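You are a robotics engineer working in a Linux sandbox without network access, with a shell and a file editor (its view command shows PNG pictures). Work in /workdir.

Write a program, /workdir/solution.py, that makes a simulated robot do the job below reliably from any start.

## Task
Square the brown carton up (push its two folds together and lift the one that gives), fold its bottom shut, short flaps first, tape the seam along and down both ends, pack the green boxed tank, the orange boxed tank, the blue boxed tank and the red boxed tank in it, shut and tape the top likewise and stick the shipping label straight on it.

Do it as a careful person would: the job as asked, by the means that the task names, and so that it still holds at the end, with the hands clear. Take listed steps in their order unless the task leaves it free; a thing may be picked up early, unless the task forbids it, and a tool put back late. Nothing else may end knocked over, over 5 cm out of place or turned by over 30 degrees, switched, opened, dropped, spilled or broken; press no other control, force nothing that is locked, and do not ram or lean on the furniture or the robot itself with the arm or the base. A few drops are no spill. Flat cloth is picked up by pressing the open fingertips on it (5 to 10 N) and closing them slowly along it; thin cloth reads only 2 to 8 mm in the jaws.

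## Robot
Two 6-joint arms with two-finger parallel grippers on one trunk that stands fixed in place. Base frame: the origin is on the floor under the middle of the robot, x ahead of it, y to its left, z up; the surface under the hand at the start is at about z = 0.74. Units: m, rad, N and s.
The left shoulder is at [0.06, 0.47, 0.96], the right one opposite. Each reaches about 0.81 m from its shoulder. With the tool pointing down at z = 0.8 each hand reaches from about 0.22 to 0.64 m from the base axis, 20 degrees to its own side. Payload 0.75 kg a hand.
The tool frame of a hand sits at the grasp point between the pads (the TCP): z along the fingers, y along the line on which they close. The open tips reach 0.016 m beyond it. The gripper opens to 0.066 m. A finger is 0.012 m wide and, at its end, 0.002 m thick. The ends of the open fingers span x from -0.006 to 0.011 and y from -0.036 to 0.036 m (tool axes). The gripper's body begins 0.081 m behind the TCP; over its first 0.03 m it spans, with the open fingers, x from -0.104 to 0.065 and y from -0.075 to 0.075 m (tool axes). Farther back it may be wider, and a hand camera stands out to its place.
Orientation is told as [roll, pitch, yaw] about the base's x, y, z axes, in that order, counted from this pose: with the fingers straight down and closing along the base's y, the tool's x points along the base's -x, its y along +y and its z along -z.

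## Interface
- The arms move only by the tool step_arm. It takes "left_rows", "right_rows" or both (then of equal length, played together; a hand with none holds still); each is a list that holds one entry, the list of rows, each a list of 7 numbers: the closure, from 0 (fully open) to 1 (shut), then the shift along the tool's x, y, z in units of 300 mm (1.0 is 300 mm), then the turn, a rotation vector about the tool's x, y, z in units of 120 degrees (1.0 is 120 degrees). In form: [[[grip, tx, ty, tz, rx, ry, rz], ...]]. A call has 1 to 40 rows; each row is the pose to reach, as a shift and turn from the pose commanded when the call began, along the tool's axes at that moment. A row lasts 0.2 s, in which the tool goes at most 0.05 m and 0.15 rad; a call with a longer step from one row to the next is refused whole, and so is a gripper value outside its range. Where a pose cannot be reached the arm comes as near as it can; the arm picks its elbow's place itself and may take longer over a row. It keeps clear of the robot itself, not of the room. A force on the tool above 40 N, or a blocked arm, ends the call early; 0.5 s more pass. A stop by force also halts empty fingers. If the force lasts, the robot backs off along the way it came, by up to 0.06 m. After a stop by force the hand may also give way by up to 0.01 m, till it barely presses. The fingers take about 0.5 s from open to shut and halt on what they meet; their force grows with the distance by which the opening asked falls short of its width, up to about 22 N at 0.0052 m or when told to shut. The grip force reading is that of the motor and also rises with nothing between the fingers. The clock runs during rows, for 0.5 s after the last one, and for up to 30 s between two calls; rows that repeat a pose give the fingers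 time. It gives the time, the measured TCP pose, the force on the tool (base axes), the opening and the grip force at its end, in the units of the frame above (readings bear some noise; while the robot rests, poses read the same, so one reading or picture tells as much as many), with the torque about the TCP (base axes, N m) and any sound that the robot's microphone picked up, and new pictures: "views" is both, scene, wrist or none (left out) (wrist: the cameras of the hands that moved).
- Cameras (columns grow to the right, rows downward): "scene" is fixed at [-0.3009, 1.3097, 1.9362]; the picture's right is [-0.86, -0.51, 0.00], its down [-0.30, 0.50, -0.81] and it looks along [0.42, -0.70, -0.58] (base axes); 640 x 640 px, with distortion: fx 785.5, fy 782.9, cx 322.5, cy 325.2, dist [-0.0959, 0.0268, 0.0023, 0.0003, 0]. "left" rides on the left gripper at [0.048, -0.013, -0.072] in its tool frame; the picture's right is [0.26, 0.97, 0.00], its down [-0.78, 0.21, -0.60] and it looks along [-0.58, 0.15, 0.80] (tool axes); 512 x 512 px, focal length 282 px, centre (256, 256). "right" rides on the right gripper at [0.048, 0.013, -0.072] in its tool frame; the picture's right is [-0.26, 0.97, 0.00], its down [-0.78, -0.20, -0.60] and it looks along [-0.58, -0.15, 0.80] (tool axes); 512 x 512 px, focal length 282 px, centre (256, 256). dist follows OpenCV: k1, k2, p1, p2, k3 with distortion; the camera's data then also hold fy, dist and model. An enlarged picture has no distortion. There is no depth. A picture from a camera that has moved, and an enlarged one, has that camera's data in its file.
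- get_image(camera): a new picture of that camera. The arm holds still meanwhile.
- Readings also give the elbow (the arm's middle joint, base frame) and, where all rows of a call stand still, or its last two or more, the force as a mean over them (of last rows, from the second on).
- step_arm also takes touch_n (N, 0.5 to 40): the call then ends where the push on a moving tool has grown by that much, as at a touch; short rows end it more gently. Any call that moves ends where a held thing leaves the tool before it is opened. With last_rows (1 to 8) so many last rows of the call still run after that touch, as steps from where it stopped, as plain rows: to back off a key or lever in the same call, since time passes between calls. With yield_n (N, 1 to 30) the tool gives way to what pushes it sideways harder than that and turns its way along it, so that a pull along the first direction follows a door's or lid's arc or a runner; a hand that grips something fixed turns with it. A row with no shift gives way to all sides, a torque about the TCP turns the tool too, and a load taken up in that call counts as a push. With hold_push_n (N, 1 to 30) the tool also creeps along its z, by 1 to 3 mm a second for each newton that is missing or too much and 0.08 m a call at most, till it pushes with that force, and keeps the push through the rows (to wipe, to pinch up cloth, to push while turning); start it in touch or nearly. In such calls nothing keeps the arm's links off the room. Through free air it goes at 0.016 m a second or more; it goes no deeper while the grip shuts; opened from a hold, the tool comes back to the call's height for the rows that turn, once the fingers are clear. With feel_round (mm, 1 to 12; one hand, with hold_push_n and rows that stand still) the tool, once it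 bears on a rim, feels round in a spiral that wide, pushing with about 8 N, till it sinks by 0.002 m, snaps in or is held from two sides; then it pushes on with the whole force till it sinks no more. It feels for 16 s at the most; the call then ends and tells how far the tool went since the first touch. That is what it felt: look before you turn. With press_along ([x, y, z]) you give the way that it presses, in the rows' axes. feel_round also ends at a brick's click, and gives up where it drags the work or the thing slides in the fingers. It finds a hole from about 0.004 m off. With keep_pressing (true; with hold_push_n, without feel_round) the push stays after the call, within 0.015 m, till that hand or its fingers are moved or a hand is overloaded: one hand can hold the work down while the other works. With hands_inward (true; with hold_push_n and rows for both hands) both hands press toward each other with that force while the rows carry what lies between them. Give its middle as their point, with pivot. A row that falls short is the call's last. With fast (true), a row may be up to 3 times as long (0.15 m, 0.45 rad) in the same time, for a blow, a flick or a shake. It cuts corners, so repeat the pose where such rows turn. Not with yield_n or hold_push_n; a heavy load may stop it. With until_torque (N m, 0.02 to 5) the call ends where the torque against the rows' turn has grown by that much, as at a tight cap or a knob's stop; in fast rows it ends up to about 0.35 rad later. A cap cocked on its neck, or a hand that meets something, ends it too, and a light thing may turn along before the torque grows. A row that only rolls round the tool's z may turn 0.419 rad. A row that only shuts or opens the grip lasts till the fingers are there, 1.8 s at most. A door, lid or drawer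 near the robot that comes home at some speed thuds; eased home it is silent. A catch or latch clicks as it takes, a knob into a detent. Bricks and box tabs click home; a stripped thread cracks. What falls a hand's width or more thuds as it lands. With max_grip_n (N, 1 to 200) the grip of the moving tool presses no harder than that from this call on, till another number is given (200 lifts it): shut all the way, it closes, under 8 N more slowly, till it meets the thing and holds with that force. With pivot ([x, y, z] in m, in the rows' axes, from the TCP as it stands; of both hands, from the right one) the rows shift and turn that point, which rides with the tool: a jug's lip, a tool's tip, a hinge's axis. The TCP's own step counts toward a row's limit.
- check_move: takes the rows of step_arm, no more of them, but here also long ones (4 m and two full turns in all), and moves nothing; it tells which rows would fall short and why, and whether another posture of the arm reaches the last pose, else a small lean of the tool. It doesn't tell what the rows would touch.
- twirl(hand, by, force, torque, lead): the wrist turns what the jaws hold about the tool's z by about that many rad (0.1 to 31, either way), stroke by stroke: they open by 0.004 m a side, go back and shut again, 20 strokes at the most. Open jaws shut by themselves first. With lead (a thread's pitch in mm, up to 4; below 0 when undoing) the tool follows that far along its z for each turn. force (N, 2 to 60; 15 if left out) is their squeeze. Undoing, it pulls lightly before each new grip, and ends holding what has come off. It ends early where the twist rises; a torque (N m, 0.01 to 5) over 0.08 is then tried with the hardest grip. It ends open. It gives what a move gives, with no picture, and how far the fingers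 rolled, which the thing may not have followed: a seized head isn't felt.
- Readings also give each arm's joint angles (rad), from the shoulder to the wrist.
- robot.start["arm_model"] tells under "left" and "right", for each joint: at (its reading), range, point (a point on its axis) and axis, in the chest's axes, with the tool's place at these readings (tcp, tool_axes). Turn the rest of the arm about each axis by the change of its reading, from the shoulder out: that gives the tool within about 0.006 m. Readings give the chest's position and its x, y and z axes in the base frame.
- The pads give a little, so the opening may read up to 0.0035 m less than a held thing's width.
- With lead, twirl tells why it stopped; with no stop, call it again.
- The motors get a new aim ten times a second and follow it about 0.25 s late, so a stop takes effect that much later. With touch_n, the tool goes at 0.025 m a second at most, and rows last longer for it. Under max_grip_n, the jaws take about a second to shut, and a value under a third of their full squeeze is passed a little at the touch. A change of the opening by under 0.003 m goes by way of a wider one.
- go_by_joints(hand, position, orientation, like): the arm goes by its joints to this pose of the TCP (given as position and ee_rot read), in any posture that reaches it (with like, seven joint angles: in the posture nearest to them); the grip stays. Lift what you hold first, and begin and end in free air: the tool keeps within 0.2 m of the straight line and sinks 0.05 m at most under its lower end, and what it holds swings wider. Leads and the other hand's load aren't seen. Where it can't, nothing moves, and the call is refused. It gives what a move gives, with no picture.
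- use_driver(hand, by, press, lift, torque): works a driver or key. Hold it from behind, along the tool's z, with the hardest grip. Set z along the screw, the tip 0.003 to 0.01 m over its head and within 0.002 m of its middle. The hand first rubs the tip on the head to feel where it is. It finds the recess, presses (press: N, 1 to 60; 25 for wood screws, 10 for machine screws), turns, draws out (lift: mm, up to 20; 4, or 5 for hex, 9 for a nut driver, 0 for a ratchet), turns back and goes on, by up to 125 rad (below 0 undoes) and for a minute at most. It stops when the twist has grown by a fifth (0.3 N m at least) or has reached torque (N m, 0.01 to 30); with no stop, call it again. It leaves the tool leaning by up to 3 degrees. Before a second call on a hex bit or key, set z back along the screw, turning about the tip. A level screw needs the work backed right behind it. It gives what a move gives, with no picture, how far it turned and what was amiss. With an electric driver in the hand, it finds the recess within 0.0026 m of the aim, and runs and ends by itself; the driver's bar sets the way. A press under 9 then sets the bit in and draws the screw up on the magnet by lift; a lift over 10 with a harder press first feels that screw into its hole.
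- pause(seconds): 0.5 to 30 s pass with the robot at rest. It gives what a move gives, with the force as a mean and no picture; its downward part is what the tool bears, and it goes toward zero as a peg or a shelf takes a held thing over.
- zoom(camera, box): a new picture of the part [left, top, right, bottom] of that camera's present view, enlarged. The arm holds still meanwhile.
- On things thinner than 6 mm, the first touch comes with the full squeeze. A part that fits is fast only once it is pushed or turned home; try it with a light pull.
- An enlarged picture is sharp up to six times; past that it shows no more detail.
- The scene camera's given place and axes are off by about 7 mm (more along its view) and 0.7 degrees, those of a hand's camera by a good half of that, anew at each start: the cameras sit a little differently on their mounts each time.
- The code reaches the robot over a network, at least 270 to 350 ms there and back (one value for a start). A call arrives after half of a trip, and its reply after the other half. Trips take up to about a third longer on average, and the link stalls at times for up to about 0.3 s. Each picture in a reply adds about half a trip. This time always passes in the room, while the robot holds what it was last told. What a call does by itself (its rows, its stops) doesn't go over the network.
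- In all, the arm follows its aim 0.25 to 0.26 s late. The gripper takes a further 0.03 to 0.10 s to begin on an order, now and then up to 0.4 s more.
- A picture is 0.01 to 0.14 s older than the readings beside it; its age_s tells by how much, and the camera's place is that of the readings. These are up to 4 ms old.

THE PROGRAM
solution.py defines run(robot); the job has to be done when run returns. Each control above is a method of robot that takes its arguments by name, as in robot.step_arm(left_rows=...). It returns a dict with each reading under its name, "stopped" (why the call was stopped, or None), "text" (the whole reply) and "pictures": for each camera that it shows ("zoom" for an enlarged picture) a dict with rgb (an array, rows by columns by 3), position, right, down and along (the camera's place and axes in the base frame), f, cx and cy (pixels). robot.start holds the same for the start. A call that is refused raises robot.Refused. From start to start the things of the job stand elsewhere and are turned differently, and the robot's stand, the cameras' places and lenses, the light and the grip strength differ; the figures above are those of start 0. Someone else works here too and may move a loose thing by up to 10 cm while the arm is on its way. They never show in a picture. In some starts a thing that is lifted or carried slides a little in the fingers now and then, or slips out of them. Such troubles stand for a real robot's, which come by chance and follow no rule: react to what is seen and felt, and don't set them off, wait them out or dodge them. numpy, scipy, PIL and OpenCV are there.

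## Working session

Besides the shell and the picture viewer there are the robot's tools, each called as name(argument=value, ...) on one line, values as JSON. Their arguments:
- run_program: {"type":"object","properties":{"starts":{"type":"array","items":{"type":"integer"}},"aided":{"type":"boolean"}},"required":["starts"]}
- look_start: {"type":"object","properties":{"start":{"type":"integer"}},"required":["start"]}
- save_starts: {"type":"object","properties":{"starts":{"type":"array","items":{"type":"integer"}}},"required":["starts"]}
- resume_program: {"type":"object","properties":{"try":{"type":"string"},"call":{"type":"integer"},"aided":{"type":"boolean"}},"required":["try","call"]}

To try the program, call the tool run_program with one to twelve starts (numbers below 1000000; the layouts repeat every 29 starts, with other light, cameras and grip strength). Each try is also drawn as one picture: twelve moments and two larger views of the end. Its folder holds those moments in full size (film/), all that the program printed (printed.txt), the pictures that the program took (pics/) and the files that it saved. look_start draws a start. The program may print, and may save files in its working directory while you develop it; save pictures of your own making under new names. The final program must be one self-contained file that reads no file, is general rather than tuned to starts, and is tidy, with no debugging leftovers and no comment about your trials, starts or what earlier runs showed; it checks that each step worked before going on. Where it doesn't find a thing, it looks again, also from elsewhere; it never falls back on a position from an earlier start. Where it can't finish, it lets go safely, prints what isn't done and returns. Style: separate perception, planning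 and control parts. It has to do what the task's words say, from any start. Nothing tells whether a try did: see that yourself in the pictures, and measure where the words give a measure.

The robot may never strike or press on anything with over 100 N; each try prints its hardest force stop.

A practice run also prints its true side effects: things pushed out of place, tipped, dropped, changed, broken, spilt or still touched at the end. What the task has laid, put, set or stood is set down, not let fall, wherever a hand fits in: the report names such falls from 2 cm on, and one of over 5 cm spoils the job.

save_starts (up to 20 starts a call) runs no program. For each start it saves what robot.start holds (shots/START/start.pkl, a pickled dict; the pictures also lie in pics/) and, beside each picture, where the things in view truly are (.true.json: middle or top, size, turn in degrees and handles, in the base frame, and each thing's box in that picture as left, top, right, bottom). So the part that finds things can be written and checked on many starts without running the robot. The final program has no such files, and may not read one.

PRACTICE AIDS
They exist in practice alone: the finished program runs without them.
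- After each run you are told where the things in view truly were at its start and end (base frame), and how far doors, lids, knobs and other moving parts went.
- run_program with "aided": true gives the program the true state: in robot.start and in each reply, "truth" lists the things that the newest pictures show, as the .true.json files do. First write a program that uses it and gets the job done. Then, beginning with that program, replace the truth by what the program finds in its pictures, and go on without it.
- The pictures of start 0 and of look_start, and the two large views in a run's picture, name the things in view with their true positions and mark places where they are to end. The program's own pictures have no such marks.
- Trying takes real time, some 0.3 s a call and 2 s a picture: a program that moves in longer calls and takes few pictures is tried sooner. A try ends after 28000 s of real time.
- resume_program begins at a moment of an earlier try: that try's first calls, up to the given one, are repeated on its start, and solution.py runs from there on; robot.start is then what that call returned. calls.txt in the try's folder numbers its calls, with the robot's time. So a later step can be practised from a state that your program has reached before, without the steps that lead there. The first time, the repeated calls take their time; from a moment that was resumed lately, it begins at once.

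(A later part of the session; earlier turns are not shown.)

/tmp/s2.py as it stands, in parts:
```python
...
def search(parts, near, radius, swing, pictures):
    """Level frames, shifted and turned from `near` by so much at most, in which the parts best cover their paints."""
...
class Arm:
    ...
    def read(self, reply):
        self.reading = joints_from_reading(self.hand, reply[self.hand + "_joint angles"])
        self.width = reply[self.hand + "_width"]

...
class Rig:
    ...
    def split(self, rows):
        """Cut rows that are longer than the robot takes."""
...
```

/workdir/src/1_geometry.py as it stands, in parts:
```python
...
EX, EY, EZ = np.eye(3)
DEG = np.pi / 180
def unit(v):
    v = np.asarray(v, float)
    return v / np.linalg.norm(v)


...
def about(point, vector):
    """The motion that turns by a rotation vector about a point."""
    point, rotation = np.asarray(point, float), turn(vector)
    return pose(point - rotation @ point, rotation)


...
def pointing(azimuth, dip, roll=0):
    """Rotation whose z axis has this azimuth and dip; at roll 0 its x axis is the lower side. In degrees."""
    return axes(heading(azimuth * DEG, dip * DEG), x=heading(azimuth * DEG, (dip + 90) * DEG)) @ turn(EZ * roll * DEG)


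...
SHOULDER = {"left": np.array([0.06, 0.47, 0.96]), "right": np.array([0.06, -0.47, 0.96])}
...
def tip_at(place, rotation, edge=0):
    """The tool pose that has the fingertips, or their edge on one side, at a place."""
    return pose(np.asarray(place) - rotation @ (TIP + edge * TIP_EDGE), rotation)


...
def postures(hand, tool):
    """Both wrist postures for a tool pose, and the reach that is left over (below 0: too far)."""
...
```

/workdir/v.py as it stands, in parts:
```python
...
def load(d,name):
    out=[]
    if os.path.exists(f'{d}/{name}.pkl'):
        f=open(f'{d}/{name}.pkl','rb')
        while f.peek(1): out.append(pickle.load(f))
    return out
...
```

View /workdir/runs/079_start113/film.png

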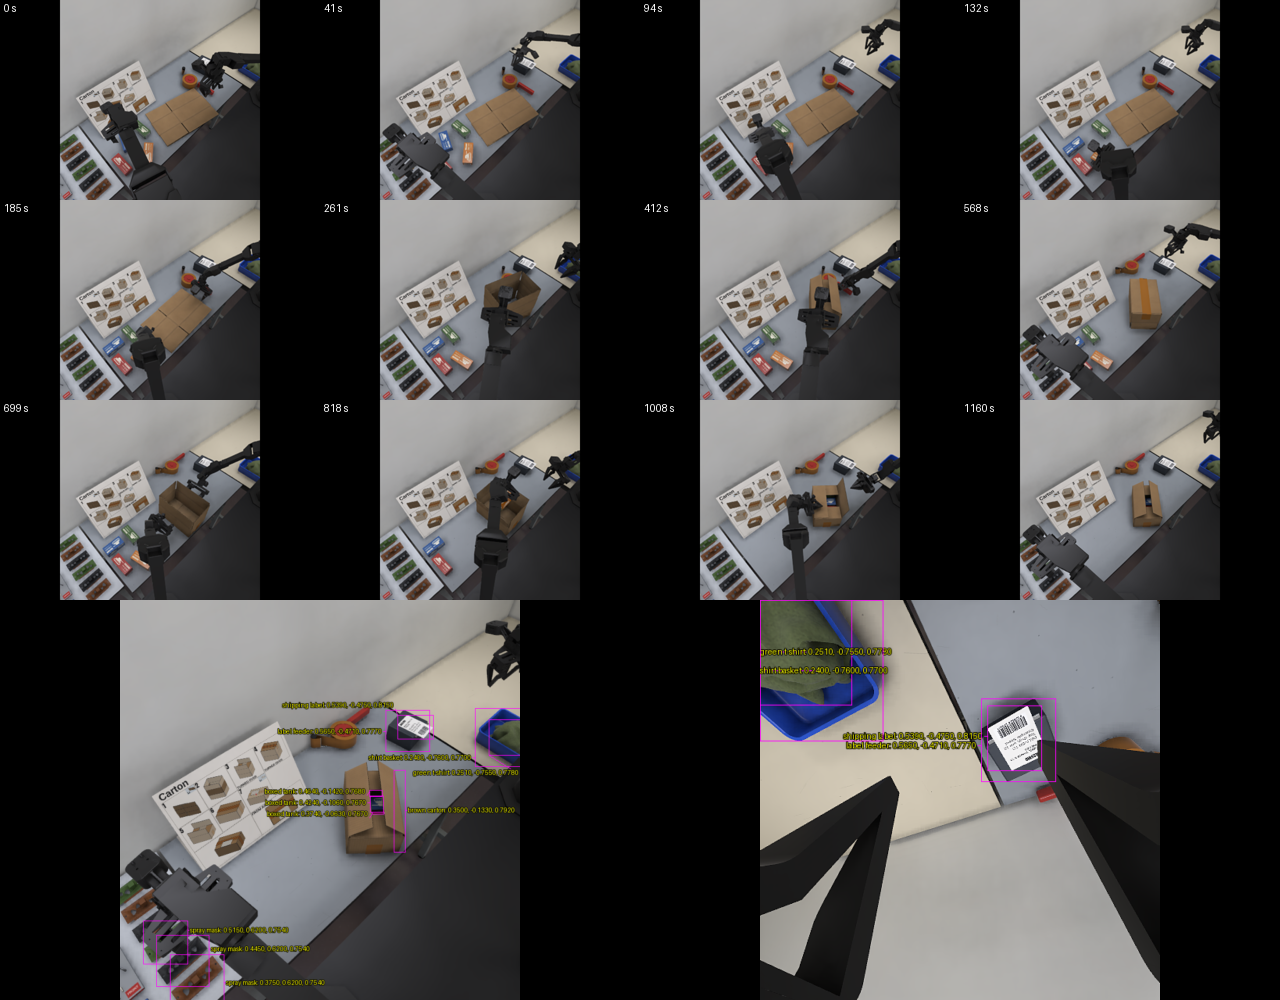

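```bash
cd /workdir; P=runs/079_start113/pics; ./mont.py /tmp/m.png 4 400 $P/289_left.png $P/297_right.png $P/299_right.png $P/302_right.png; python3 - <<'E'
import re
s=open('src/5_plans.py').read()
for n in ('gun_grip','plan_gun_grasp','gun_retreat','gun_on','gun_on_table','leaned_out','opening_for','plan_gun_return','within_reach','comfort'):
    for f in ('src/5_plans.py','src/4_travel.py','src/2_things.py'):
        m=re.search(r'^def '+n+r'\(.*?(?=^\S)',open(f).read()+'\nX',re.S|re.M)
        m=re.search(r'^def '+n+r'\(.*?\n\n\n',open(f).read()+'\n\n\n',re.S|re.M)
        if m: print(m.group(0)[:-1])
E
grep -n "^GUN\|^ROLL\|^HANDLE" src/*.py; cat sim/mc2.py | head -70
```

```text
def gun_grip(dip):
    return tip_at(GUN_NECK, pointing(0, dip, 180))


def plan_gun_grasp(lying, blocks, dips=(59, 56, 52)):
    """The grip's dip and the hand's way down to the handle and up with the gun, such that the wrist can follow."""
    def plan(dip, cant, skew, swivel, aside):
        grip, guns, hand = gun_grip(dip), gun_raising(lying, skew + swivel, aside), hand_spheres("right", 0.022)
        tool = lying @ about(GUN_NECK * (1, 1, 0), np.array([cant, 0, skew]) * DEG) @ grip
        way = [shifted(tool, 0.055 * EZ), tool] + [gun @ grip for gun in guns]
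        spheres = np.vstack([GUN_SPHERES, np.c_[apply(grip, hand[:, :3]), hand[:, 3]]])
        gaps = gaps_to(np.array([apply(gun, spheres[:, :3]) for gun in guns]), spheres[:, 3], blocks).min(axis=0)
        return (min(comfort("right", way), 0.1) - 4 * np.maximum(0.012 - gaps, 0).sum()
                - np.abs([dip - 59, cant, skew, swivel, aside - 0.012]) @ (0.008, 0.004, 0.003, 0.0005, 0.3)), dip, way
    return best_of(plan, dips, (0, -4, 4), (0, -6, -12, -18), (0, -12), (0.012, 0, -0.012, -0.024))


def gun_retreat(top, grip):
    """The hand's way with the gun from the cut back over the seam."""
    return [gun_on(top, *step) @ grip for step in ((0.22, 0.02, 70), (0.16, 0.045, 85), (-0.17, 0.045, 95))]


def gun_on(top, y, z, handle):
    """The gun with its roller in the plane of the seam."""
    rotation = gun_rotation(90, handle)
    return top @ pose((0, y, z) - rotation @ ROLLER, rotation)


def gun_on_table(frame):
    """A pose of the gun, raised or lowered till the gun touches the table."""
    hull = np.vstack([drum(ROLLER, ROLLER_RADIUS, (-0.029, 0.027)), drum(ROLL, ROLL_RADIUS, (-0.026, 0.025)),
                      box((-0.041, -0.034, -0.029), (0, 0.021, -0.027))])
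    return shifted(frame, (TABLE - apply(frame, hull)[:, 2].min()) * EZ)


def leaned_out(tool):
    """The right tool, leaned about its tip as far as the arm needs to reach it."""
    tip = apply(tool, TIP)
    leans = (about(tip, angle * DEG * unit(np.cross(tip - SHOULDER["right"], EZ))) @ tool for angle in range(0, 31, 5))
    return next((lean for lean in leans if postures("right", lean)[1] > 0.014), tool)


def opening_for(width):
    """How far the jaws open round a thing."""
    return min(width + 0.023, FULL_OPENING)


def plan_gun_return(place, rest, home, blocks):
    """The grip on a fallen gun, the hand's way to it and up with it, and the way on to its home.

    One that stands on edge is held by its roll, and tipped toward its side plate as it is set down.
    """
    (roll, pitch), start = rest, place @ resting_gun(*rest)
    width, holds = HANDLE_WIDTH, [apply(start, GUN_NECK - back * EX) for back in (0.012, 0.05)]
    if roll:
        width, holds = GUN_WIDTH, [apply(start, ROLL) + 0.012 * EZ]

    def plan(hold, lean, flip, laps, shift):
        tool = tip_at(holds[hold], pointing(yaw_of(place) / DEG, 90 - lean, flip))
        grip, end = inverse(start) @ tool, shifted(home, (*shift, 0)) @ pose(rotation=turn(-pitch * DEG * EZ))
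        swing = wrap(yaw_of(end) - yaw_of(place))
        swing -= laps * np.sign(swing) * 2 * np.pi
        carried = [shifted(about(holds[hold], share * swing * EZ) @ start,
                           share * (apply(end @ inverse(place), holds[hold]) - holds[hold]) + 0.19 * EZ) for share in np.linspace(0, 1, 7)]
        tipped = shifted(end @ pose(0.03 * sin(-roll) * EY) @ resting_gun(roll / 2, pitch), 0.002 * EZ)
        guns = [start, *carried, shifted(tipped, 0.08 * EZ), tipped]
        wished = [shifted(tool, 0.07 * EZ)] + [gun @ grip for gun in guns] + [tipped @ grip @ pose(-0.06 * EZ)]
        way = [leaned_out(one) for one in wished]
        askew = apart(way[1], wished[1])[1] + apart(way[-2], wished[-2])[1]
        gaps = gaps_to(np.array([apply(gun, GUN_SPHERES[:, :3]) for gun in guns[1:]]), GUN_SPHERES[:, 3], blocks).min(axis=0)
        room = [clearance("right", tools, opening_for(width), blocks) for tools in (way[:2], way[-3:])]
        return (min(comfort("right", way), 0.1) - 2 * np.maximum(0.01 - gaps, 0).sum() + 5 * np.minimum(room, 0.005).sum() - 0.3 * askew
                - 0.02 * hold - 0.001 * abs(lean - 20) - 0.005 * abs(swing) - 0.3 * np.abs(shift).sum()), grip, width, way[:3], way[2:]
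    return best_of(plan, range(len(holds)), (20, 5, -10), (0, 180), (0, 1), list(product((0, -0.03), (0, -0.025, 0.025))))


def within_reach(hand, tool, point=TIP, way=None):
    """A tool pose that is swung round a point of it, toward the shoulder or a given way, if the arm is too short."""
    place = apply(tool, point)
    way = way or np.sign(np.cross(tool[:3, 2], place - SHOULDER[hand])[2])
    for swing in range(12):
        swung = about(place, way * swing * DEG * EZ) @ tool
        (q, _), spare = postures(hand, swung)
        if spare > 0.014 and joint_room(q) > 0.09:
            break
    return swung


def comfort(hand, tools):
    """How far (rad) a path stays from the joints' ends, from full stretch and from a straight wrist."""
    trail, room = follow(hand, postures(hand, tools[0])[0][0], list(tools))
    return min(room, min(q[4] for q in trail) - 0.1)


src/2_things.py:15:GUN_HEIGHT = 0.029                                    # of its middle, as it lies
src/2_things.py:16:GUN_WIDTH, HANDLE_WIDTH = 0.054, 0.022
src/2_things.py:17:ROLL, ROLL_RADIUS = np.array([0.031, 0.009, 0]), 0.0535
src/2_things.py:18:ROLLER, ROLLER_RADIUS = np.array([0.141, -0.05, 0]), 0.012
src/2_things.py:19:GUN_NECK = np.array([-0.04, -0.0185, -0.016])         # where the fingertips hold the handle
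src/2_things.py:20:GUN_RESTS = ((0, 0), (-90, -22), (90, 6))             # its roll and pitch (degrees): on its side plate, and on either edge
src/2_things.py:23:GUN_SPHERES = np.array([[0.031, 0.009, 0, 0.06], [0.137, -0.043, 0, 0.032], [0.095, -0.025, 0, 0.035],
#!/usr/bin/env python3
"""mc2.py FIRST LAST: taping with retreat, then fetching a gun that fell somewhere"""
exec(open('/workdir/sim/mc.py').read().split('for seed in range')[0])
_fp=fallen_gun_parts
def fallen_gun_parts(rest): m=_fp(rest); m.rest=rest; return m
_loc=locate
def locate(model,near,pictures,form=(),**k):
    if hasattr(model,'rest'): return Sighting(STATE['F'],(),.55*(model.rest==STATE['rest'])*bool(pictures),100,None)
    return _loc(model,near,pictures,form,**k)
_fit=fit
def fit(model,frame,*a,**k): return Sighting(frame,(),1,100,None) if hasattr(model,'rest') else _fit(model,frame,*a,**k)
_put=put_gun_back
def put_gun_back(b): _put(b); STATE.update(F=b.gun_home,rest=(0,0))
STATE={}
_play=Rig.play
def play2(s,rows,o):
    _play(s,rows,o); a=s['right']
    if a.opening==0 and STATE.get('rest',(0,))[0]: a.width=.053
Rig.play=play2
for seed in range(int(sys.argv[1]),int(sys.argv[2])):
    rng=np.random.default_rng(seed); room,W=sample(rng); OUT=[]; LAST=[]; TIGHT={}; t0=time.time(); STATE.clear()
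    b=Bench(Robot()); b.park('right','left'); b.edge=.245+room[0]+rng.uniform(-.005,.01); b.obstacles={}
    for n,F in W.items():
        if n!='carton': b.note(n,F)
    top=seed%2; b.flaps=np.array([50,75,50,75]+[90*top]*4,float); b.note_standing_carton(spot(b.work_spot,TABLE+(OUTSIDE[2] if top else .131)))
    try:
        tape_seam(b); T1={k:round(v) for k,v in TIGHT.items() if k[0].startswith('tape_seam')}; print(seed,'top' if top else 'bot',*map(float,room),*OUT,T1 or '',flush=True)
    except Exception as e: print(seed,f'FAIL {e!r} {where(e.__traceback__)}',*OUT); continue
    for trial in range(2):
        OUT=[]; TIGHT={}
        for _ in range(2000):
            rest=GUN_RESTS[rng.choice(3,p=[.5,.35,.15])]; a=apply(b.places["carton"],(0,-.2,0)); p=a+rng.uniform(-.2,.8)*(b.gun_home[:3,3]-a)+rng.normal(0,.05,3)
            F=flat(p[0],p[1],rng.uniform(-180,180),TABLE+GUN_HEIGHT); G=F@resting_gun(*rest)
            if gaps_to(apply(G,GUN_SPHERES[:,:3])[None],GUN_SPHERES[:,3]*.8,b.blocks('gun')[1:]).min()>0: break
        STATE.update(F=F,rest=rest); b.gun_astray=True; b.note('gun',F)
        try: b.park('right'); fetch_gun(b)
        except Exception as e: OUT.append(f'FAIL {e!r} {where(e.__traceback__)}'); b.rig['right'].carry(None)
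        print('   ','moved'*(abs(wrap(yaw_of(b.places['carton'])-93*DEG))<.3).item(),rest,(F[:2,3]*1000).round(),round(yaw_of(F)/DEG),len(OUT),*dict.fromkeys(o[:130] for o in OUT),{k:round(v) for k,v in TIGHT.items()} or '',flush=True)
```

View /tmp/m.png

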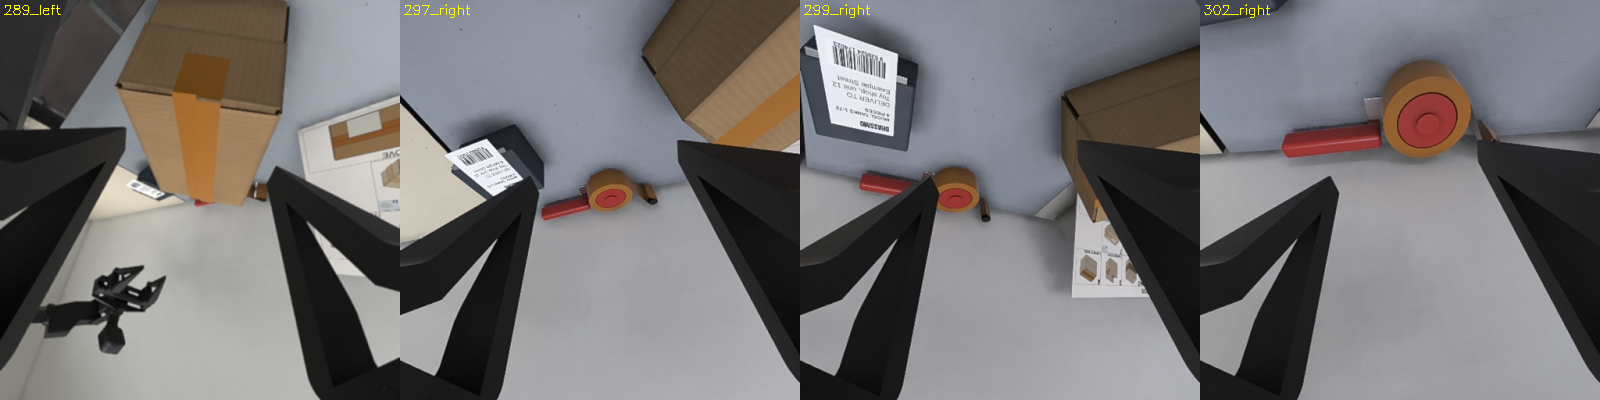

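```bash
cd /workdir; sed -n 1,64p src/7_job.py; sed -n 118,150p src/7_job.py; cat sim/mc.py | head -60; python3 - <<'E'
import re
for n in ('clearance','best_of','hand_spheres','pointing','resting_gun','plan_travel','free_way','route'):
    for f in ('src/5_plans.py','src/4_travel.py','src/2_things.py','src/1_geometry.py'):
        m=re.search(r'^def '+n+r'\(.*?\n\n\n',open(f).read()+'\n\n\n',re.S|re.M)
        if m: print(m.group(0)[:-1])
E
grep -n "no free way" -B28 src/4_travel.py src/6_control.py | cut -d- -f3- | head -80
```

```text
# ======================================================================
# Control: the steps of the job
# ======================================================================

SURVEY_VIEWS = np.array([(120, 45, 0.38, -100), (-10, 40, 0.37, 0), (10, 40, 0.4, -150), (40, 40, 0.4, -130),
                         (55, 40, 0.4, 90), (100, 40, 0.36, 90)])
NO_PUSH = {hand: np.zeros(3) for hand in HANDS}
LONG_FLAPS, SHORT_FLAPS = np.array([0, 2]), np.array([1, 3])      # the upper ones, the left hand's first


class Bench:
    """The robot with what it knows of the things on the table, and its ways of looking for them."""

    def __init__(self, robot):
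        self.rig = Rig(robot)
        self.edge = 0.24                    # where the table begins
        self.flaps = np.zeros(8)            # the angles (degrees) at which the carton's flaps are expected
        self.places = {}
        self.gun_home = self.gun_way = None  # where the tape gun belongs, and the hand's way to put it down there
        self.gun_astray = False             # it has slipped out, or may have
        self.obstacles = {"unknown": [block((0.2, -0.6, TABLE), (0.8, 0.55, TABLE + 0.06))]}

    @property
    def work_spot(self):
        return work_spot(self.edge, self.places["gun"])

    def note(self, name, frame, extents=None):
        self.places[name] = frame
        self.obstacles[name] = [block(*extent, frame) for extent in extents or EXTENTS[name]]

    def note_parts(self, name, frame, parts):
        corners = np.vstack([part for _, part in parts])
        self.note(name, frame, [(corners.min(axis=0), corners.max(axis=0))])

    def note_standing_carton(self, frame, form=None):
        form = np.r_[0, self.flaps * DEG] if form is None else form
        self.note_parts("carton", frame, carton_parts(np.r_[form[0], np.maximum(form[1:], 0)]))
        self.obstacles["flaps"] = [block_of(apply(frame, corners))
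                                   for (_, corners), angle in zip(carton_parts(form)[1::3], self.flaps) if angle <= 0]

    def blocks(self, *without):
        return furniture(self.edge) + [one for name, own in self.obstacles.items() if name not in without for one in own]

    def travel(self, tools, **options):
        for hand, tool in tools.items():
            self.rig.travel(hand, tool, self.blocks(), **options)

    def park(self, *hands):
        self.travel({hand: PARKED[hand] for hand in hands})

    def look(self, hands, target, dip, distance, aside=0, azimuth=None, spin=0):
        """Pictures of a target; each hand looks from its own side, or so many degrees aside of that."""
        there = []
        for hand in hands:
            away = np.subtract(target, SHOULDER[hand])
            wish = (np.arctan2(away[1], away[0]) / DEG + aside if azimuth is None else azimuth, dip, distance, spin)
            tool = vantage(hand, np.array(target), np.array(wish), self.blocks(), self.rig.beside(hand))
            if tool is not None:
                self.travel({hand: tool}, rest=1)
                there.append(hand)
        return [self.rig.picture(hand) for hand in there]

    def survey(self):
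        """Calibrate the arms on the flat carton and find all things."""
        rig, middle, pictures = self.rig, np.array([0.44, -0.06, TABLE]), []
        self.park("right")
        for hand, side in SIDE.items():
            own = [picture for azimuth, dip, distance, spin in SURVEY_VIEWS
                   for picture in self.look([hand], middle, dip, distance, azimuth=-side * azimuth, spin=-side * spin)]
            rig[hand].gain = colour_gain([picture.raw for picture in own])
            pictures += own
            self.park(hand)
        calibrate(rig.arms, pictures, {}, [40])
        flat = next(search(flat_parts(()), pose(middle + 0.06 * EY), 0.18, 0.5, pictures))
        flat = calibrate(rig.arms, pictures, {"carton": (flat_parts(()), flat)}, [40, 18])[0]["carton"]
        things = {"carton": (flat_parts(()), flat)}
        areas = {"left": pose((0.46, flat[1, 3] + 0.29, TABLE + TANK[2] / 2)), "right": pose((0.53, flat[1, 3] - 0.4, TABLE + GUN_HEIGHT))}
        wide = {hand: [picture for aside in (-25, 25) for picture in self.look([hand], area[:3, 3], 55, 0.38, aside)]
                for hand, area in areas.items()}
        wanted = [(paint, tank_parts(paint), "left", areas["left"], {"swing": 1.47}) for paint in TANK_PAINTS]
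        wanted += [("gun", gun_parts, "right", areas["right"], {}),
                   ("label", label_parts, "right", pose((0.6, -0.48, TABLE + LABEL_HEIGHT)), {"context": feeder_parts})]
        for name, model, hand, near, options in wanted:
            self.places[name], seen = near, locate(model, near, wide[hand], radius=0.2, **options)
            seen = seen if seen.good else self.find(name, model, [hand], 55, 0.36, **options)
            things[name] = model(())[::2], seen.frame
        frames, agreeing = calibrate(rig.arms, pictures + wide["left"] + wide["right"], things, [10, 6])
        if min(agreeing.values()) < 7:
            raise Trouble("the arms can't be calibrated on what the cameras show")
        self.edge, self.obstacles = table_edge(pictures), {}
        self.note_parts("carton", frames.pop("carton"), flat_parts(()))
        for name, frame in frames.items():
            self.note(name, frame)


#!/usr/bin/env python3
"""mc.py FIRST LAST [wide]: kinematic Monte Carlo over layouts; prints troubles and tight spots"""
import sys,os,json,time,traceback,pickle; os.environ['OMP_NUM_THREADS']=os.environ['OPENBLAS_NUM_THREADS']='1'
import glob
for f in sorted(glob.glob('/workdir/src/[1-7]_*.py')): exec(compile(open(f).read(),os.path.basename(f),'exec'))
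LAY={k:v for k,v in json.load(open('/workdir/sim/layouts.json')).items() if int(k)<29}; WIDE='wide' in sys.argv
def flat(x,y,yaw,z): return pose((x,y,z),turn(EZ*yaw*DEG))
def pts(name,F): return np.vstack([apply(F,np.array([(x,y,(lo[2]+hi[2])/2) for x in np.linspace(lo[0],hi[0],9) for y in np.linspace(lo[1],hi[1],9)])) for lo,hi in EXT[name]])
EXT=dict(EXTENTS,carton=[((-.13,-.288,0),(.13,.128,.01))])
def clash(name,F,W):
    for o,G in W.items():
        if o==name: continue
        for a,A,b,B in((name,F,o,G),(o,G,name,F)):
            p=apply(inverse(B),pts(a,A))[:,:2]
            if any(((p>np.array(lo[:2])-.008)&(p<np.array(hi[:2])+.008)).all(axis=1).any() for lo,hi in EXT[b]): return True
def sample(rng):
    U=rng.uniform; rx,ry=rng.choice([0,.05,.1],p=[.45,.35,.2]),rng.choice([0,-.05,-.1,-.15],p=[.4,.2,.2,.2])
    if WIDE: rx,ry=U(-.02,.12),U(-.17,.05)
    while True:
        W={'carton':flat(rx+U(.345,.45),ry+U(.03,.095),U(-15,20),TABLE)}; L=LAY[rng.choice(list(LAY))]
        draws={'gun':lambda:flat(rx+U(.42,.57),ry+U(-.335,-.26),U(-8,14),TABLE+GUN_HEIGHT),'label':lambda:flat(rx+U(.46,.67),ry+U(-.485,-.38),U(-16,10),TABLE+LABEL_HEIGHT)}
        draws.update({p:(lambda v=v:flat(v[0][0]-L['room'][0]+rx+U(-.025,.025),v[0][1]-L['room'][1]+ry+U(-.025,.025),U(-180,180),TABLE+TANK[2]/2)) for p,v in L['tanks'].items()})
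        for n,d in draws.items():
            for _ in range(30):
                F=d()
                if not clash(n,F,W): W[n]=F; break
        if len(W)==7: return (rx,ry),W
def where(tb=None):
    fr=[f for f in (traceback.extract_tb(tb) if tb else traceback.extract_stack()) if f.filename.startswith('7_') and f.name not in('recovering','<listcomp>')]
    return ' '.join(f'{f.name}:{f.lineno}' for f in fr)
class Robot:
    class Refused(Exception): pass
    start={'left_joint angles':[0.482,-0.176,0,1.721,0,1.618,0.48],'right_joint angles':[1.121,0.822,0,0.281,0.002,2.061,1.114],'left_width':.066,'right_width':.066}
def play(s,rows,options):
    f=sys._getframe()
    while not f.f_code.co_filename.startswith('7_') or f.f_code.co_name in('go','lead','roll','sinks'): f=f.f_back
    w=f'{f.f_code.co_name}:{f.f_lineno}'
    for h,R in rows.items():
        a=s[h]; a.aim,a.side,a.command=R[-1]; a.reading=a.aim; a.width=a.opening or (.022 if 'gun' in w or a.held=='gun' else .05 if 'tank' in w or a.held in TANK_PAINTS else 0)
        if 'travel' not in w:
            Q=np.array([r[0] for r in R]); room=np.minimum(Q-JOINT_LOW,JOINT_HIGH-Q).min(axis=0)/DEG; room[2]=min(1000*min(postures(h,r[2])[1] for r in R),(JOINT_HIGH[2]-Q[:,2].max())/DEG)
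            for j in range(6):
                if room[j]<(5 if j==2 else 3): TIGHT[w,h[0],j+1]=min(room[j],TIGHT.get((w,h[0],j+1),99))
Rig.play=play; Rig.wait=Rig.squeeze=Rig.picture=lambda *a:None; Rig.sync=lambda *a:None
Arm.pressing=lambda s,d:(np.linalg.norm(s.push)-rng.normal(.5,.4),.001)
folds_held=lambda *a:True; untaped_spots=lambda *a:0; shows_inside=lambda *a:False
def jitter(r,a): v=rng.uniform(-1,1,2); return pose((*(r*v/max(1,np.linalg.norm(v))),0),turn(EZ*rng.uniform(-a,a)*DEG))
def fit(model,frame,*a,**k): return Sighting(frame@(pose(rng.normal(0,.001,3),turn(rng.normal(0,[.01,.03,.004]))) if model is held_gun_parts else jitter(.004,5)),(),1,100,None)
def locate(model,near,pictures,form=(),**k):
    if not pictures: return Sighting(near,np.array(form),0,0,None)
    if model is carton_parts:
        if LAST and near is LAST[0]: return Sighting(near,np.array(form,float),1,100,None)
        LAST[:]=[near@(jitter(.0125,5.2) if rng.random()<.8 else jitter(.03,10))]; return Sighting(LAST[0],np.array(form,float),1,100,None)
    return Sighting(near@(jitter(.0125,5.2) if model is carton_parts else jitter(.014,4) if model is lying_parts else jitter(.003,1)),np.array(form,float),1,100,None)
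@contextmanager
def recovering(b):
    try: yield
    except Trouble as t: OUT.append(f'SETBACK {t} {where(t.__traceback__)}'); let_go(b)
for seed in range(int(sys.argv[1]),int(sys.argv[2])):
    rng=np.random.default_rng(seed); room,W=sample(rng); OUT=[]; LAST=[]; TIGHT={}; t0=time.time()
def clearance(hand, tools, opening, blocks, beside=NO_SPHERES):
    qs = [postures(hand, tool)[0][0] for tool in tools]
    return gaps_to(*arm_spheres(hand, qs, hand_spheres(hand, opening)), blocks, beside).min()


def best_of(plan, *choices):
    """The best plan over all combinations of choices; `plan` gives its merit first."""
    return max((plan(*choice) for choice in product(*choices)), key=lambda option: option[0])[1:]


def hand_spheres(hand, opening):
    """Spheres (x, y, z, radius in the tool frame) that cover a hand."""
    fingers = [(0.002, side * (opening / 2 + out), z, radius) for side in (-1, 1)
               for out, z, radius in ((0.002, 0.008, 0.01), (0.007, -0.015, 0.016), (0.012, -0.048, 0.028))]
    rail = [(0, y, -0.084, 0.026) for y in (-0.055, -0.02, 0.02, 0.055)]
    camera = (0.053, 0.015 if hand == "right" else -0.015, -0.08, 0.02)
    return np.array(fingers + rail + [camera, (0, 0, -0.135, 0.044), (-0.08, 0, -0.115, 0.038), (0, 0, -0.195, 0.046)])


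def pointing(azimuth, dip, roll=0):
    """Rotation whose z axis has this azimuth and dip; at roll 0 its x axis is the lower side. In degrees."""
    return axes(heading(azimuth * DEG, dip * DEG), x=heading(azimuth * DEG, (dip + 90) * DEG)) @ turn(EZ * roll * DEG)


def resting_gun(roll, pitch):
    """The gun's pose in a level frame at the height of its middle as it lies."""
    return shifted(gun_on_table(pose(rotation=turn(roll * DEG * EX) @ turn(pitch * DEG * EZ))), -(TABLE + GUN_HEIGHT) * EZ)


def plan_travel(start, end, gaps):
    """Corners of a short path in joint space along which `gaps` stay wide, or None."""
    ends = np.array([start, end])
    at_ends = gaps(ends)

    def free(qs):
        away = cdist(qs * TRAVEL_WEIGHT, ends * TRAVEL_WEIGHT)
        needed = np.minimum((at_ends - 0.004 + 0.15 * away[:, :, None]).min(axis=1), TRAVEL_MARGIN)
        return (gaps(qs) >= needed).all(axis=1)

    def joined(a, b):
        return free(joint_line(a, b, 0.015)).all()

    if joined(start, end):
        return ends
    random = np.random.default_rng(0)
    for spread in (0.1, 0.15, 0.25):
        nodes = start + random.choice([0, 0.25, 0.5, 0.75, 1], (250, 1)) * (end - start)
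        nodes += random.normal(size=nodes.shape) * random.uniform(0, spread, (250, 1)) / np.maximum(TRAVEL_WEIGHT, 0.25)
        nodes = np.clip(nodes, JOINT_LOW + 0.1, JOINT_HIGH - 0.1)
        nodes = nodes[free(nodes) & (nodes[:, 4] >= min(0.3, *ends[:, 4]))]
        firsts = np.array([start] + [node for node in nodes if joined(start, node)])
        seconds = np.array([end] + [node for node in nodes if joined(node, end)])
        a, b = firsts * TRAVEL_WEIGHT, seconds * TRAVEL_WEIGHT
        lengths = cdist(a, a[:1]) + cdist(a, b) + cdist(b[:1], b)
        order = np.argsort(lengths, axis=None)
        for pair in order[np.unique(np.geomspace(1, len(order), 600).astype(int)) - 1]:
            first, second = firsts[pair // len(b)], seconds[pair % len(b)]
            if joined(first, second):
                return tighten([start, first, second, end], joined)
    return None


        """Go by the joints; afterwards the commanded pose is known exactly."""
        arm = self[hand]
        q = postures(hand, tool)[0][0] if like is None else nearest_posture(hand, tool, like)[0]
        arm.trim, arm.push = np.zeros(6), np.zeros(3)
        side = np.clip(arm.side + (q - arm.aim) / 0.002, -1, 1)
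        command = arm.command_for(q, side, arm.push)
        self.take(self.robot.go_by_joints(hand=hand, position=command[:3, 3].tolist(),
                                          orientation=rotation_to_reading(command[:3, :3]),
                                          like=joints_to_reading(hand, q)))
        arm.aim, arm.side, arm.command, arm.unsure = q, side, command, False

    def sync(self, *hands):
        """In free air, make sure of the commanded poses."""
        for arm in map(self.arms.get, hands):
            if arm.unsure:
                self.jump(arm.hand, arm.goal, like=arm.aim)

    def travel(self, hand, tool, blocks, **options):
        """Take a hand to a pose round the blocks and the other arm; where it is cramped, it first backs out."""
        self.sync(hand)
        arm, beside = self[hand], self.beside(hand)
        (end, _), spare = postures(hand, tool)
        for back in (0, 0.05, 0.11):
            corners = plan_travel(backed_off(hand, arm.aim, back), backed_off(hand, end, back),
                                  lambda qs: gaps_to(*arm.spheres(qs), blocks, beside))
            if corners is not None and spare > -0.004:
                break
        else:
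src/6_control.py:200:            raise Trouble(f"there is no free way for the {hand} hand")
```

```bash
cd /workdir; grep -n -A12 "^def furniture" src/*.py | cut -d- -f3-; grep -n "^SHOULDER\|^TIP\|^TRAVEL_MARGIN\|^PACK_SPOT" src/*.py; grep -n -A8 "^def work_spot" src/5_plans.py;  grep -n -A22 "^class Picture" src/3_perception.py; ls /tmp/*.py exp/*.py | tr '\n' ' '; python3 - <<'E'
import json,numpy as np
P='runs/079_start113/pics/'
def ray(n,u,v,z):
    j=json.load(open(P+n+'.json')); u,v=u*1.28,v*1.28
    d=np.array(j['along'])+np.array(j['right'])*(u-256)/j['f']+np.array(j['down'])*(v-256)/j['f']
    p=np.array(j['position']); return (p+d*(z-p[2])/d[2]).round(3)
print('roll',ray('302_right',226,122,.795),'tail',ray('302_right',84,149,.775),'wall',ray('302_right',40,159,.74),ray('302_right',340,127,.74))
print('roll',ray('297_right',211,198,.795),'tail',ray('297_right',143,214,.775))
print(json.load(open('sim/layouts.json'))['26'])
E
```

```text
src/4_travel.py:111:def furniture(edge):
    """What the arms keep out of: the table that begins at `edge`, the robot's stand, the wall and the leaning leaflet."""
    return [block((0.1, -1, 0.6), (1, 1, TABLE)), block((-0.2, -0.38, 0.6), (0.19, 0.38, 0.83)),
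            block((edge + 0.555, -1, 0.6), (1, 1, 1.6)), block((edge + 0.345, -0.14, TABLE), (1, 0.6, 0.8)),
            block((edge + 0.38, -0.14, TABLE), (1, 0.6, 0.9)), block((edge + 0.43, -0.14, TABLE), (1, 0.6, 1.005))]


def comfort(hand, tools):
    """How far (rad) a path stays from the joints' ends, from full stretch and from a straight wrist."""
    trail, room = follow(hand, postures(hand, tools[0])[0][0], list(tools))
    return min(room, min(q[4] for q in trail) - 0.1)


src/1_geometry.py:128:SHOULDER = {"left": np.array([0.06, 0.47, 0.96]), "right": np.array([0.06, -0.47, 0.96])}
src/1_geometry.py:139:TIP = np.array([0.003, 0, 0.016])          # between the fingertips, in the tool frame
src/1_geometry.py:140:TIP_EDGE = np.array([0.005, 0, 0])         # from there to their edge on the camera's side
src/4_travel.py:7:TRAVEL_MARGIN = 0.025
src/5_plans.py:8:PACK_SPOT = (0.406, -0.011, 183)
21:def work_spot(edge, gun):
22-    """Where both hands reach all flaps, with the carton well on the table and clear of the lying gun."""
23-    return np.clip(edge + 0.08, 0.408, 0.423), np.clip(gun[1, 3] + 0.232, -0.065, -0.03), 137
24-
25-
26-def best_of(plan, *choices):
27-    """The best plan over all combinations of choices; `plan` gives its merit first."""
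28-    return max((plan(*choice) for choice in product(*choices)), key=lambda option: option[0])[1:]
29-
40:class Picture:
41-    """A hand camera's picture; `beside` are the spheres of the other arm, which may be in the way."""
42-
43-    def __init__(self, data, arm, beside):
44-        self.arm, self.reading, self.width, self.beside = arm, arm.reading, arm.width, beside
45-        self.raw, self.focal, self.centre = data["rgb"], data["f"], np.array([data["cx"], data["cy"]]) - 0.5
46-        self.develop()
47-
48-    def develop(self):
49-        """Work the picture up with the arm's present calibration."""
50-        tool = forward(self.arm.hand, self.reading + self.arm.zero)
51-        self.camera = tool @ self.arm.mount
52-        self.rgb = cv2.GaussianBlur((self.raw * self.arm.gain).astype(np.float32), (0, 0), 0.7)
53-        self.hsv, self.masks = cv2.split(cv2.cvtColor(self.rgb, cv2.COLOR_RGB2HSV)), {}
54-        robot = np.zeros(self.raw.shape[:2], np.uint8)
55-        for _, corners in finger_parts(self.width, 0.075):
56-            cv2.fillConvexPoly(robot, cv2.convexHull(self.project(apply(tool, corners)).astype(np.int32)), 1)
57-        centres, radii = self.beside
58-        for pixel, depth, radius in zip(self.project(centres), self.depth(centres), radii):
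59-            if depth > radius:
60-                cv2.circle(robot, pixel.astype(int).tolist(), int(1.3 * self.focal * radius / depth), 1, -1)
61-        grey = (self.hsv[2] < 115) & (self.hsv[1] * self.hsv[2] < 14)
62-        hidden = cv2.dilate(robot, np.ones((17, 17))) & grey
/tmp/7_bak.py /tmp/a.py /tmp/a1.py /tmp/a2.py /tmp/a3.py /tmp/a4.py /tmp/a5.py /tmp/a6.py /tmp/a7.py /tmp/a8.py /tmp/a9.py /tmp/addl.py /tmp/b1.py /tmp/b2.py /tmp/b3.py /tmp/b4.py /tmp/b5.py /tmp/b6.py /tmp/b7.py /tmp/b8.py /tmp/c1.py /tmp/c2.py /tmp/c3.py /tmp/c4.py /tmp/c5.py /tmp/c6.py /tmp/c7.py /tmp/c8.py /tmp/c9.py /tmp/col.py /tmp/d1.py /tmp/d2.py /tmp/des.py /tmp/e.py /tmp/e1.py /tmp/e10.py /tmp/e2.py /tmp/e3.py /tmp/e4.py /tmp/e5.py /tmp/e6.py /tmp/e7.py /tmp/e8.py /tmp/e9.py /tmp/f.py /tmp/f1.py /tmp/f2.py /tmp/f3.py /tmp/g2.py /tmp/g3.py /tmp/g4.py /tmp/g5.py /tmp/h.py /tmp/k.py /tmp/k1.py /tmp/k2.py /tmp/k3.py /tmp/k4.py /tmp/l1.py /tmp/load.py /tmp/mcr.py /tmp/mkraw.py /tmp/mt.py /tmp/p1.py /tmp/pop.py /tmp/q1.py /tmp/q2.py /tmp/q3.py /tmp/q4.py /tmp/q5.py /tmp/q6.py /tmp/r1.py /tmp/s.py /tmp/s1.py /tmp/s2.py /tmp/t1.py /tmp/t10.py /tmp/t11.py /tmp/t2.py /tmp/t3.py /tmp/t4.py /tmp/t5.py /tmp/t6.py /tmp/t7.py /tmp/t8.py /tmp/t9.py /tmp/top.py /tmp/w1.py /tmp/w2.py /tmp/w3.py /tmp/w4.py /tmp/w5.py /tmp/w6.py /tmp/w7.py /tmp/w8.py /tmp/w9.py /tmp/x.py /tmp/x1.py /tmp/x2.py /tmp/x3.py /tmp/x4.py /tmp/x5.py /tmp/x6.py /tmp/x7.py /tmp/x_drop.py /tmp/x_fail.py /tmp/x_tele.py exp/calib.py exp/ctl0.py exp/dev.py exp/dyn.py exp/fitcal.py exp/fitdyn.py exp/fitk.py exp/fitkin.py exp/fitsync.py exp/g1.py exp/gun1.py exp/gun2.py exp/gun3.py exp/harness.py exp/kin.py exp/lab1.py exp/lab2.py exp/pop1.py exp/pop2.py exp/pop3.py exp/recs.py exp/s1.py exp/s2.py exp/s3.py exp/shape.py exp/sq1.py exp/sq2.py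 exp/sq3.py exp/sq4.py exp/sq5.py exp/sq6.py exp/sq7.py exp/sq8.py exp/stand.py exp/survey.py exp/t1.py exp/tape.py exp/v1.py exp/v2.py exp/v3.py exp/w1.py exp/x1.py exp/x_drop.py roll [ 0.727 -0.28   0.795] tail [ 0.762 -0.468  0.775] wall [ 0.798 -0.557  0.74 ] [ 0.788 -0.074  0.74 ]
roll [ 0.731 -0.284  0.795] tail [ 0.758 -0.471  0.775]
{'room': [0, 0], 'carton': [[0.406, 0.049, 0.742], -101], 'label': [[0.539, -0.475, 0.815], -82], 'gun': [[0.46, -0.33, 0.769], 0], 'tanks': {'green': [[0.486, 0.238, 0.761], 5], 'orange': [[0.343, 0.307, 0.761], -46], 'blue': [[0.487, 0.354, 0.761], 158], 'red': [[0.394, 0.451, 0.761], -178]}, 'q': {'left': [0.208, 0.049, 0.0, 1.545, -0.002, 1.569, 0.206], 'right': [1.082, 0.45, 0.0, 1.0, 0.003, 1.712, 1.073]}}
```

```bash
cd /workdir; for s in 113 112; do echo $s; awk '{d=$2-p; p=$2; printf "%s:%s(%.1f) ", $1, substr($4,1,3), d}' runs/079_start$s/calls.txt | python3 -c "
import sys
t=sys.stdin.read().split(); g=[i for i,x in enumerate(t) if 'get' in x]
gaps=[(a,b) for a,b in zip(g,g[1:]) if b-a>28 and a>140]
for a,b in gaps[:1]: print(*t[a:b+1])"; done; python3 - <<'E'
import re
for n in ('gun_raising','gun_rotation','backed_off','fallen_gun_parts','gun_parts','level'):
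    for f in ('src/5_plans.py','src/4_travel.py','src/2_things.py','src/1_geometry.py'):
        m=re.search(r'^def '+n+r'\(.*?\n\n\n',open(f).read()+'\n\n\n',re.S|re.M)
        if m: print(m.group(0)[:-1])
E
sed -n 21,32p src/2_things.py; cat /tmp/x_tele.py; python3 - <<'E'
import glob
for f in sorted(glob.glob('/workdir/src/[1-7]_*.py')): exec(open(f).read())
for x in (.6,.64,.68,.72,.76,.8,.84,.88):
    r=[]
    for z in (.755,.825):
        tip=np.array([x,-.35,z]); tool=tip_at(tip,pointing(0,90,180))
        r.append(next((a for a in range(0,80,2) if postures('right',about(tip,a*DEG*unit(np.cross(tip-SHOULDER['right'],EZ)))@tool)[1]>.014),None))
    print(x,r)
E
```

```text
113
205:get(0.3) 206:ste(1.6) 207:ste(6.1) 208:ste(1.8) 209:ste(1.8) 210:ste(1.8) 211:ste(1.4) 212:ste(1.5) 213:ste(1.4) 214:ste(1.0) 215:ste(6.0) 216:ste(1.5) 217:ste(1.6) 218:ste(1.8) 219:ste(1.8) 220:ste(2.0) 221:ste(3.0) 222:ste(1.8) 223:ste(1.0) 224:ste(1.8) 225:ste(1.8) 226:ste(2.1) 227:ste(2.0) 228:ste(2.8) 229:ste(4.1) 230:ste(1.2) 231:ste(1.3) 232:ste(1.4) 233:ste(1.2) 234:ste(5.0) 235:ste(4.1) 236:ste(1.4) 237:ste(4.0) 238:ste(4.9) 239:ste(1.0) 240:ste(2.4) 241:ste(2.2) 242:ste(2.2) 243:ste(1.4) 244:ste(3.0) 245:get(0.4)
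112
175:get(0.4) 176:ste(1.8) 177:ste(6.2) 178:ste(1.9) 179:ste(2.0) 180:ste(1.9) 181:ste(1.5) 182:ste(1.3) 183:ste(1.5) 184:ste(1.3) 185:ste(6.1) 186:ste(1.4) 187:ste(1.8) 188:ste(2.1) 189:ste(1.7) 190:ste(1.8) 191:ste(2.1) 192:ste(3.2) 193:ste(1.9) 194:ste(1.4) 195:ste(2.0) 196:ste(2.1) 197:ste(2.1) 198:ste(2.0) 199:ste(3.0) 200:ste(4.0) 201:ste(1.4) 202:ste(1.3) 203:ste(1.6) 204:ste(1.3) 205:ste(4.9) 206:ste(4.1) 207:ste(1.5) 208:ste(4.1) 209:ste(4.8) 210:ste(1.3) 211:ste(2.1) 212:ste(6.1) 213:ste(1.3) 214:ste(2.1) 215:ste(1.7) 216:ste(1.2) 217:ste(3.3) 218:get(0.5)
def gun_raising(lying, swivel, aside):
    """Poses of the gun as it is swivelled, tipped and rolled upright, its nose on the table, so that it doesn't sag in the jaws."""
    swivelled = shifted(lying @ about(ROLLER, swivel * DEG * EZ), aside * EY)
    tipped, upright = swivelled @ about(GUN_NECK, 14 * DEG * EY), pose(rotation=gun_rotation(180, 80))
    poses = [swivelled]
    for share in np.linspace(0, 1, 11):
        rotation = blend(tipped, upright, share)[:3, :3]
        frame = pose(apply(swivelled, GUN_NECK) - rotation @ GUN_NECK + share * np.array([0.6 - lying[0, 3], 0.06, 0]) / 2, rotation)
        poses.append(shifted(gun_on_table(frame), (0.001 + 0.2 * max(0, share - 0.65)) * EZ))
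    return poses


def gun_rotation(azimuth, handle):
    """The upright gun, set to run along an azimuth with its handle so far above that direction."""
    ahead = heading(azimuth * DEG)
    return axes(np.cross(EZ, ahead), x=-(cos(handle) * ahead + sin(handle) * EZ))


def backed_off(hand, q, distance):
    """The joint angles with the hand drawn back and up."""
    tool = forward(hand, q)
    return nearest_posture(hand, shifted(tool, distance * unit(EZ - tool[:3, 2])), q)[0]


def fallen_gun_parts(rest):
    parts = [(paint, apply(resting_gun(*rest), corners)) for paint, corners in gun_parts(())]
    return lambda form: parts


def gun_parts(form):
    """The tape gun: x from the handle to the roller, z along the roller."""
    handle = np.vstack([box((-0.1535, -0.0295 + cut, -0.011 - cut), (-0.031, -0.0075 - cut, 0.011 + cut)) for cut in (0, 0.004)])
    return [("plastic", handle), ("tape", drum(ROLL, ROLL_RADIUS, (-0.024, 0.024))), ("plastic", drum(ROLL, 0.0365, (0.025,)))]


def level(frame, height):
    """A frame laid flat at a height."""
    return pose((*frame[:2, 3], height), turn(yaw_of(frame) * EZ))


EXTENTS = {"gun": [((-0.04, -0.065, -0.03), (0.155, 0.063, 0.028)), ((-0.155, -0.03, -0.03), (-0.03, -0.007, 0.015))],
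           "label": [((-0.057, -0.06, -0.075), (0.086, 0.06, 0.002))], **dict.fromkeys(TANK_PAINTS, [(-TANK / 2, TANK / 2)])}
GUN_SPHERES = np.array([[0.031, 0.009, 0, 0.06], [0.137, -0.043, 0, 0.032], [0.095, -0.025, 0, 0.035],
                        [-0.09, -0.018, 0, 0.02], [-0.135, -0.018, 0, 0.02]])
TANK_SPHERES = np.array([[x, 0, 0, 0.037] for x in (-0.038, 0, 0.038)])
LABEL_SPHERES = np.array([[-0.025, 0, 0, 0.045], [0.025, 0, -0.015, 0.05]])
LOADS = {  # covering spheres, mass, centre of mass and working point of what a hand may hold
    None: (np.zeros((0, 4)), 0, 0 * EZ, 0 * EZ), "label": (LABEL_SPHERES, 0, 0 * EZ, 0 * EZ),
    "gun": (GUN_SPHERES, 0.33, np.array([0.02, -0.01, 0]), ROLLER), **dict.fromkeys(TANK_PAINTS, (TANK_SPHERES, 0.05, 0 * EZ, 0 * EZ))}


def box(low, high):
def gun_state(b):
    P=SIM.body('gun'); return [mm(P[:3,3]-b.gun_home[:3,3]),round(wrap(yaw_of(P)-yaw_of(b.gun_home))/DEG),'tilt',round(np.arccos(P[2,2])/DEG),f'{SIM.d.time:.0f}s']
_put=put_gun_back
def put_gun_back(b): log('lifted',*gun_state(b)); _put(b); log('put',*gun_state(b))
def tele(b):
    b.gun_home=b.places['gun']; a=SIM.m.jnt_qposadr[SIM.m.body('front').jntadr[0]]; SIM.d.qpos[a]+=5; del b.obstacles['carton']
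    for rest,dx,dy,yaw in ((0,-.02,.12,90),(1,-.03,.1,137),(2,0,.1,-60),(0,-.03,.1,-150),(1,.03,.08,20)):
        F=pose(b.gun_home[:3,3]+(dx,dy,0),turn(yaw*DEG*EZ)); G=F@resting_gun(*GUN_RESTS[rest]); a=SIM.m.jnt_qposadr[SIM.m.body('gun').jntadr[0]]
        SIM.d.qpos[a:a+7]=[*(G[:3,3]+.001*EZ),*np.roll(Rotation.from_matrix(G[:3,:3]).as_quat(),1)]; SIM.d.qvel=0; SIM.wait(1); b.gun_astray=True; b.note('gun',F)
        log('CASE',rest,*gun_state(b))
        try: fetch_gun(b)
        except Trouble as t: log('TROUBLE',t)
        b.park('right')
STEPS=STEPS[:1]+(('t',tele),)
0.6 [0, 0]
0.64 [0, 2]
0.68 [10, 12]
0.72 [22, 22]
0.76 [34, 34]
0.8 [48, 48]
0.84 [None, 68]
0.88 [None, None]
```

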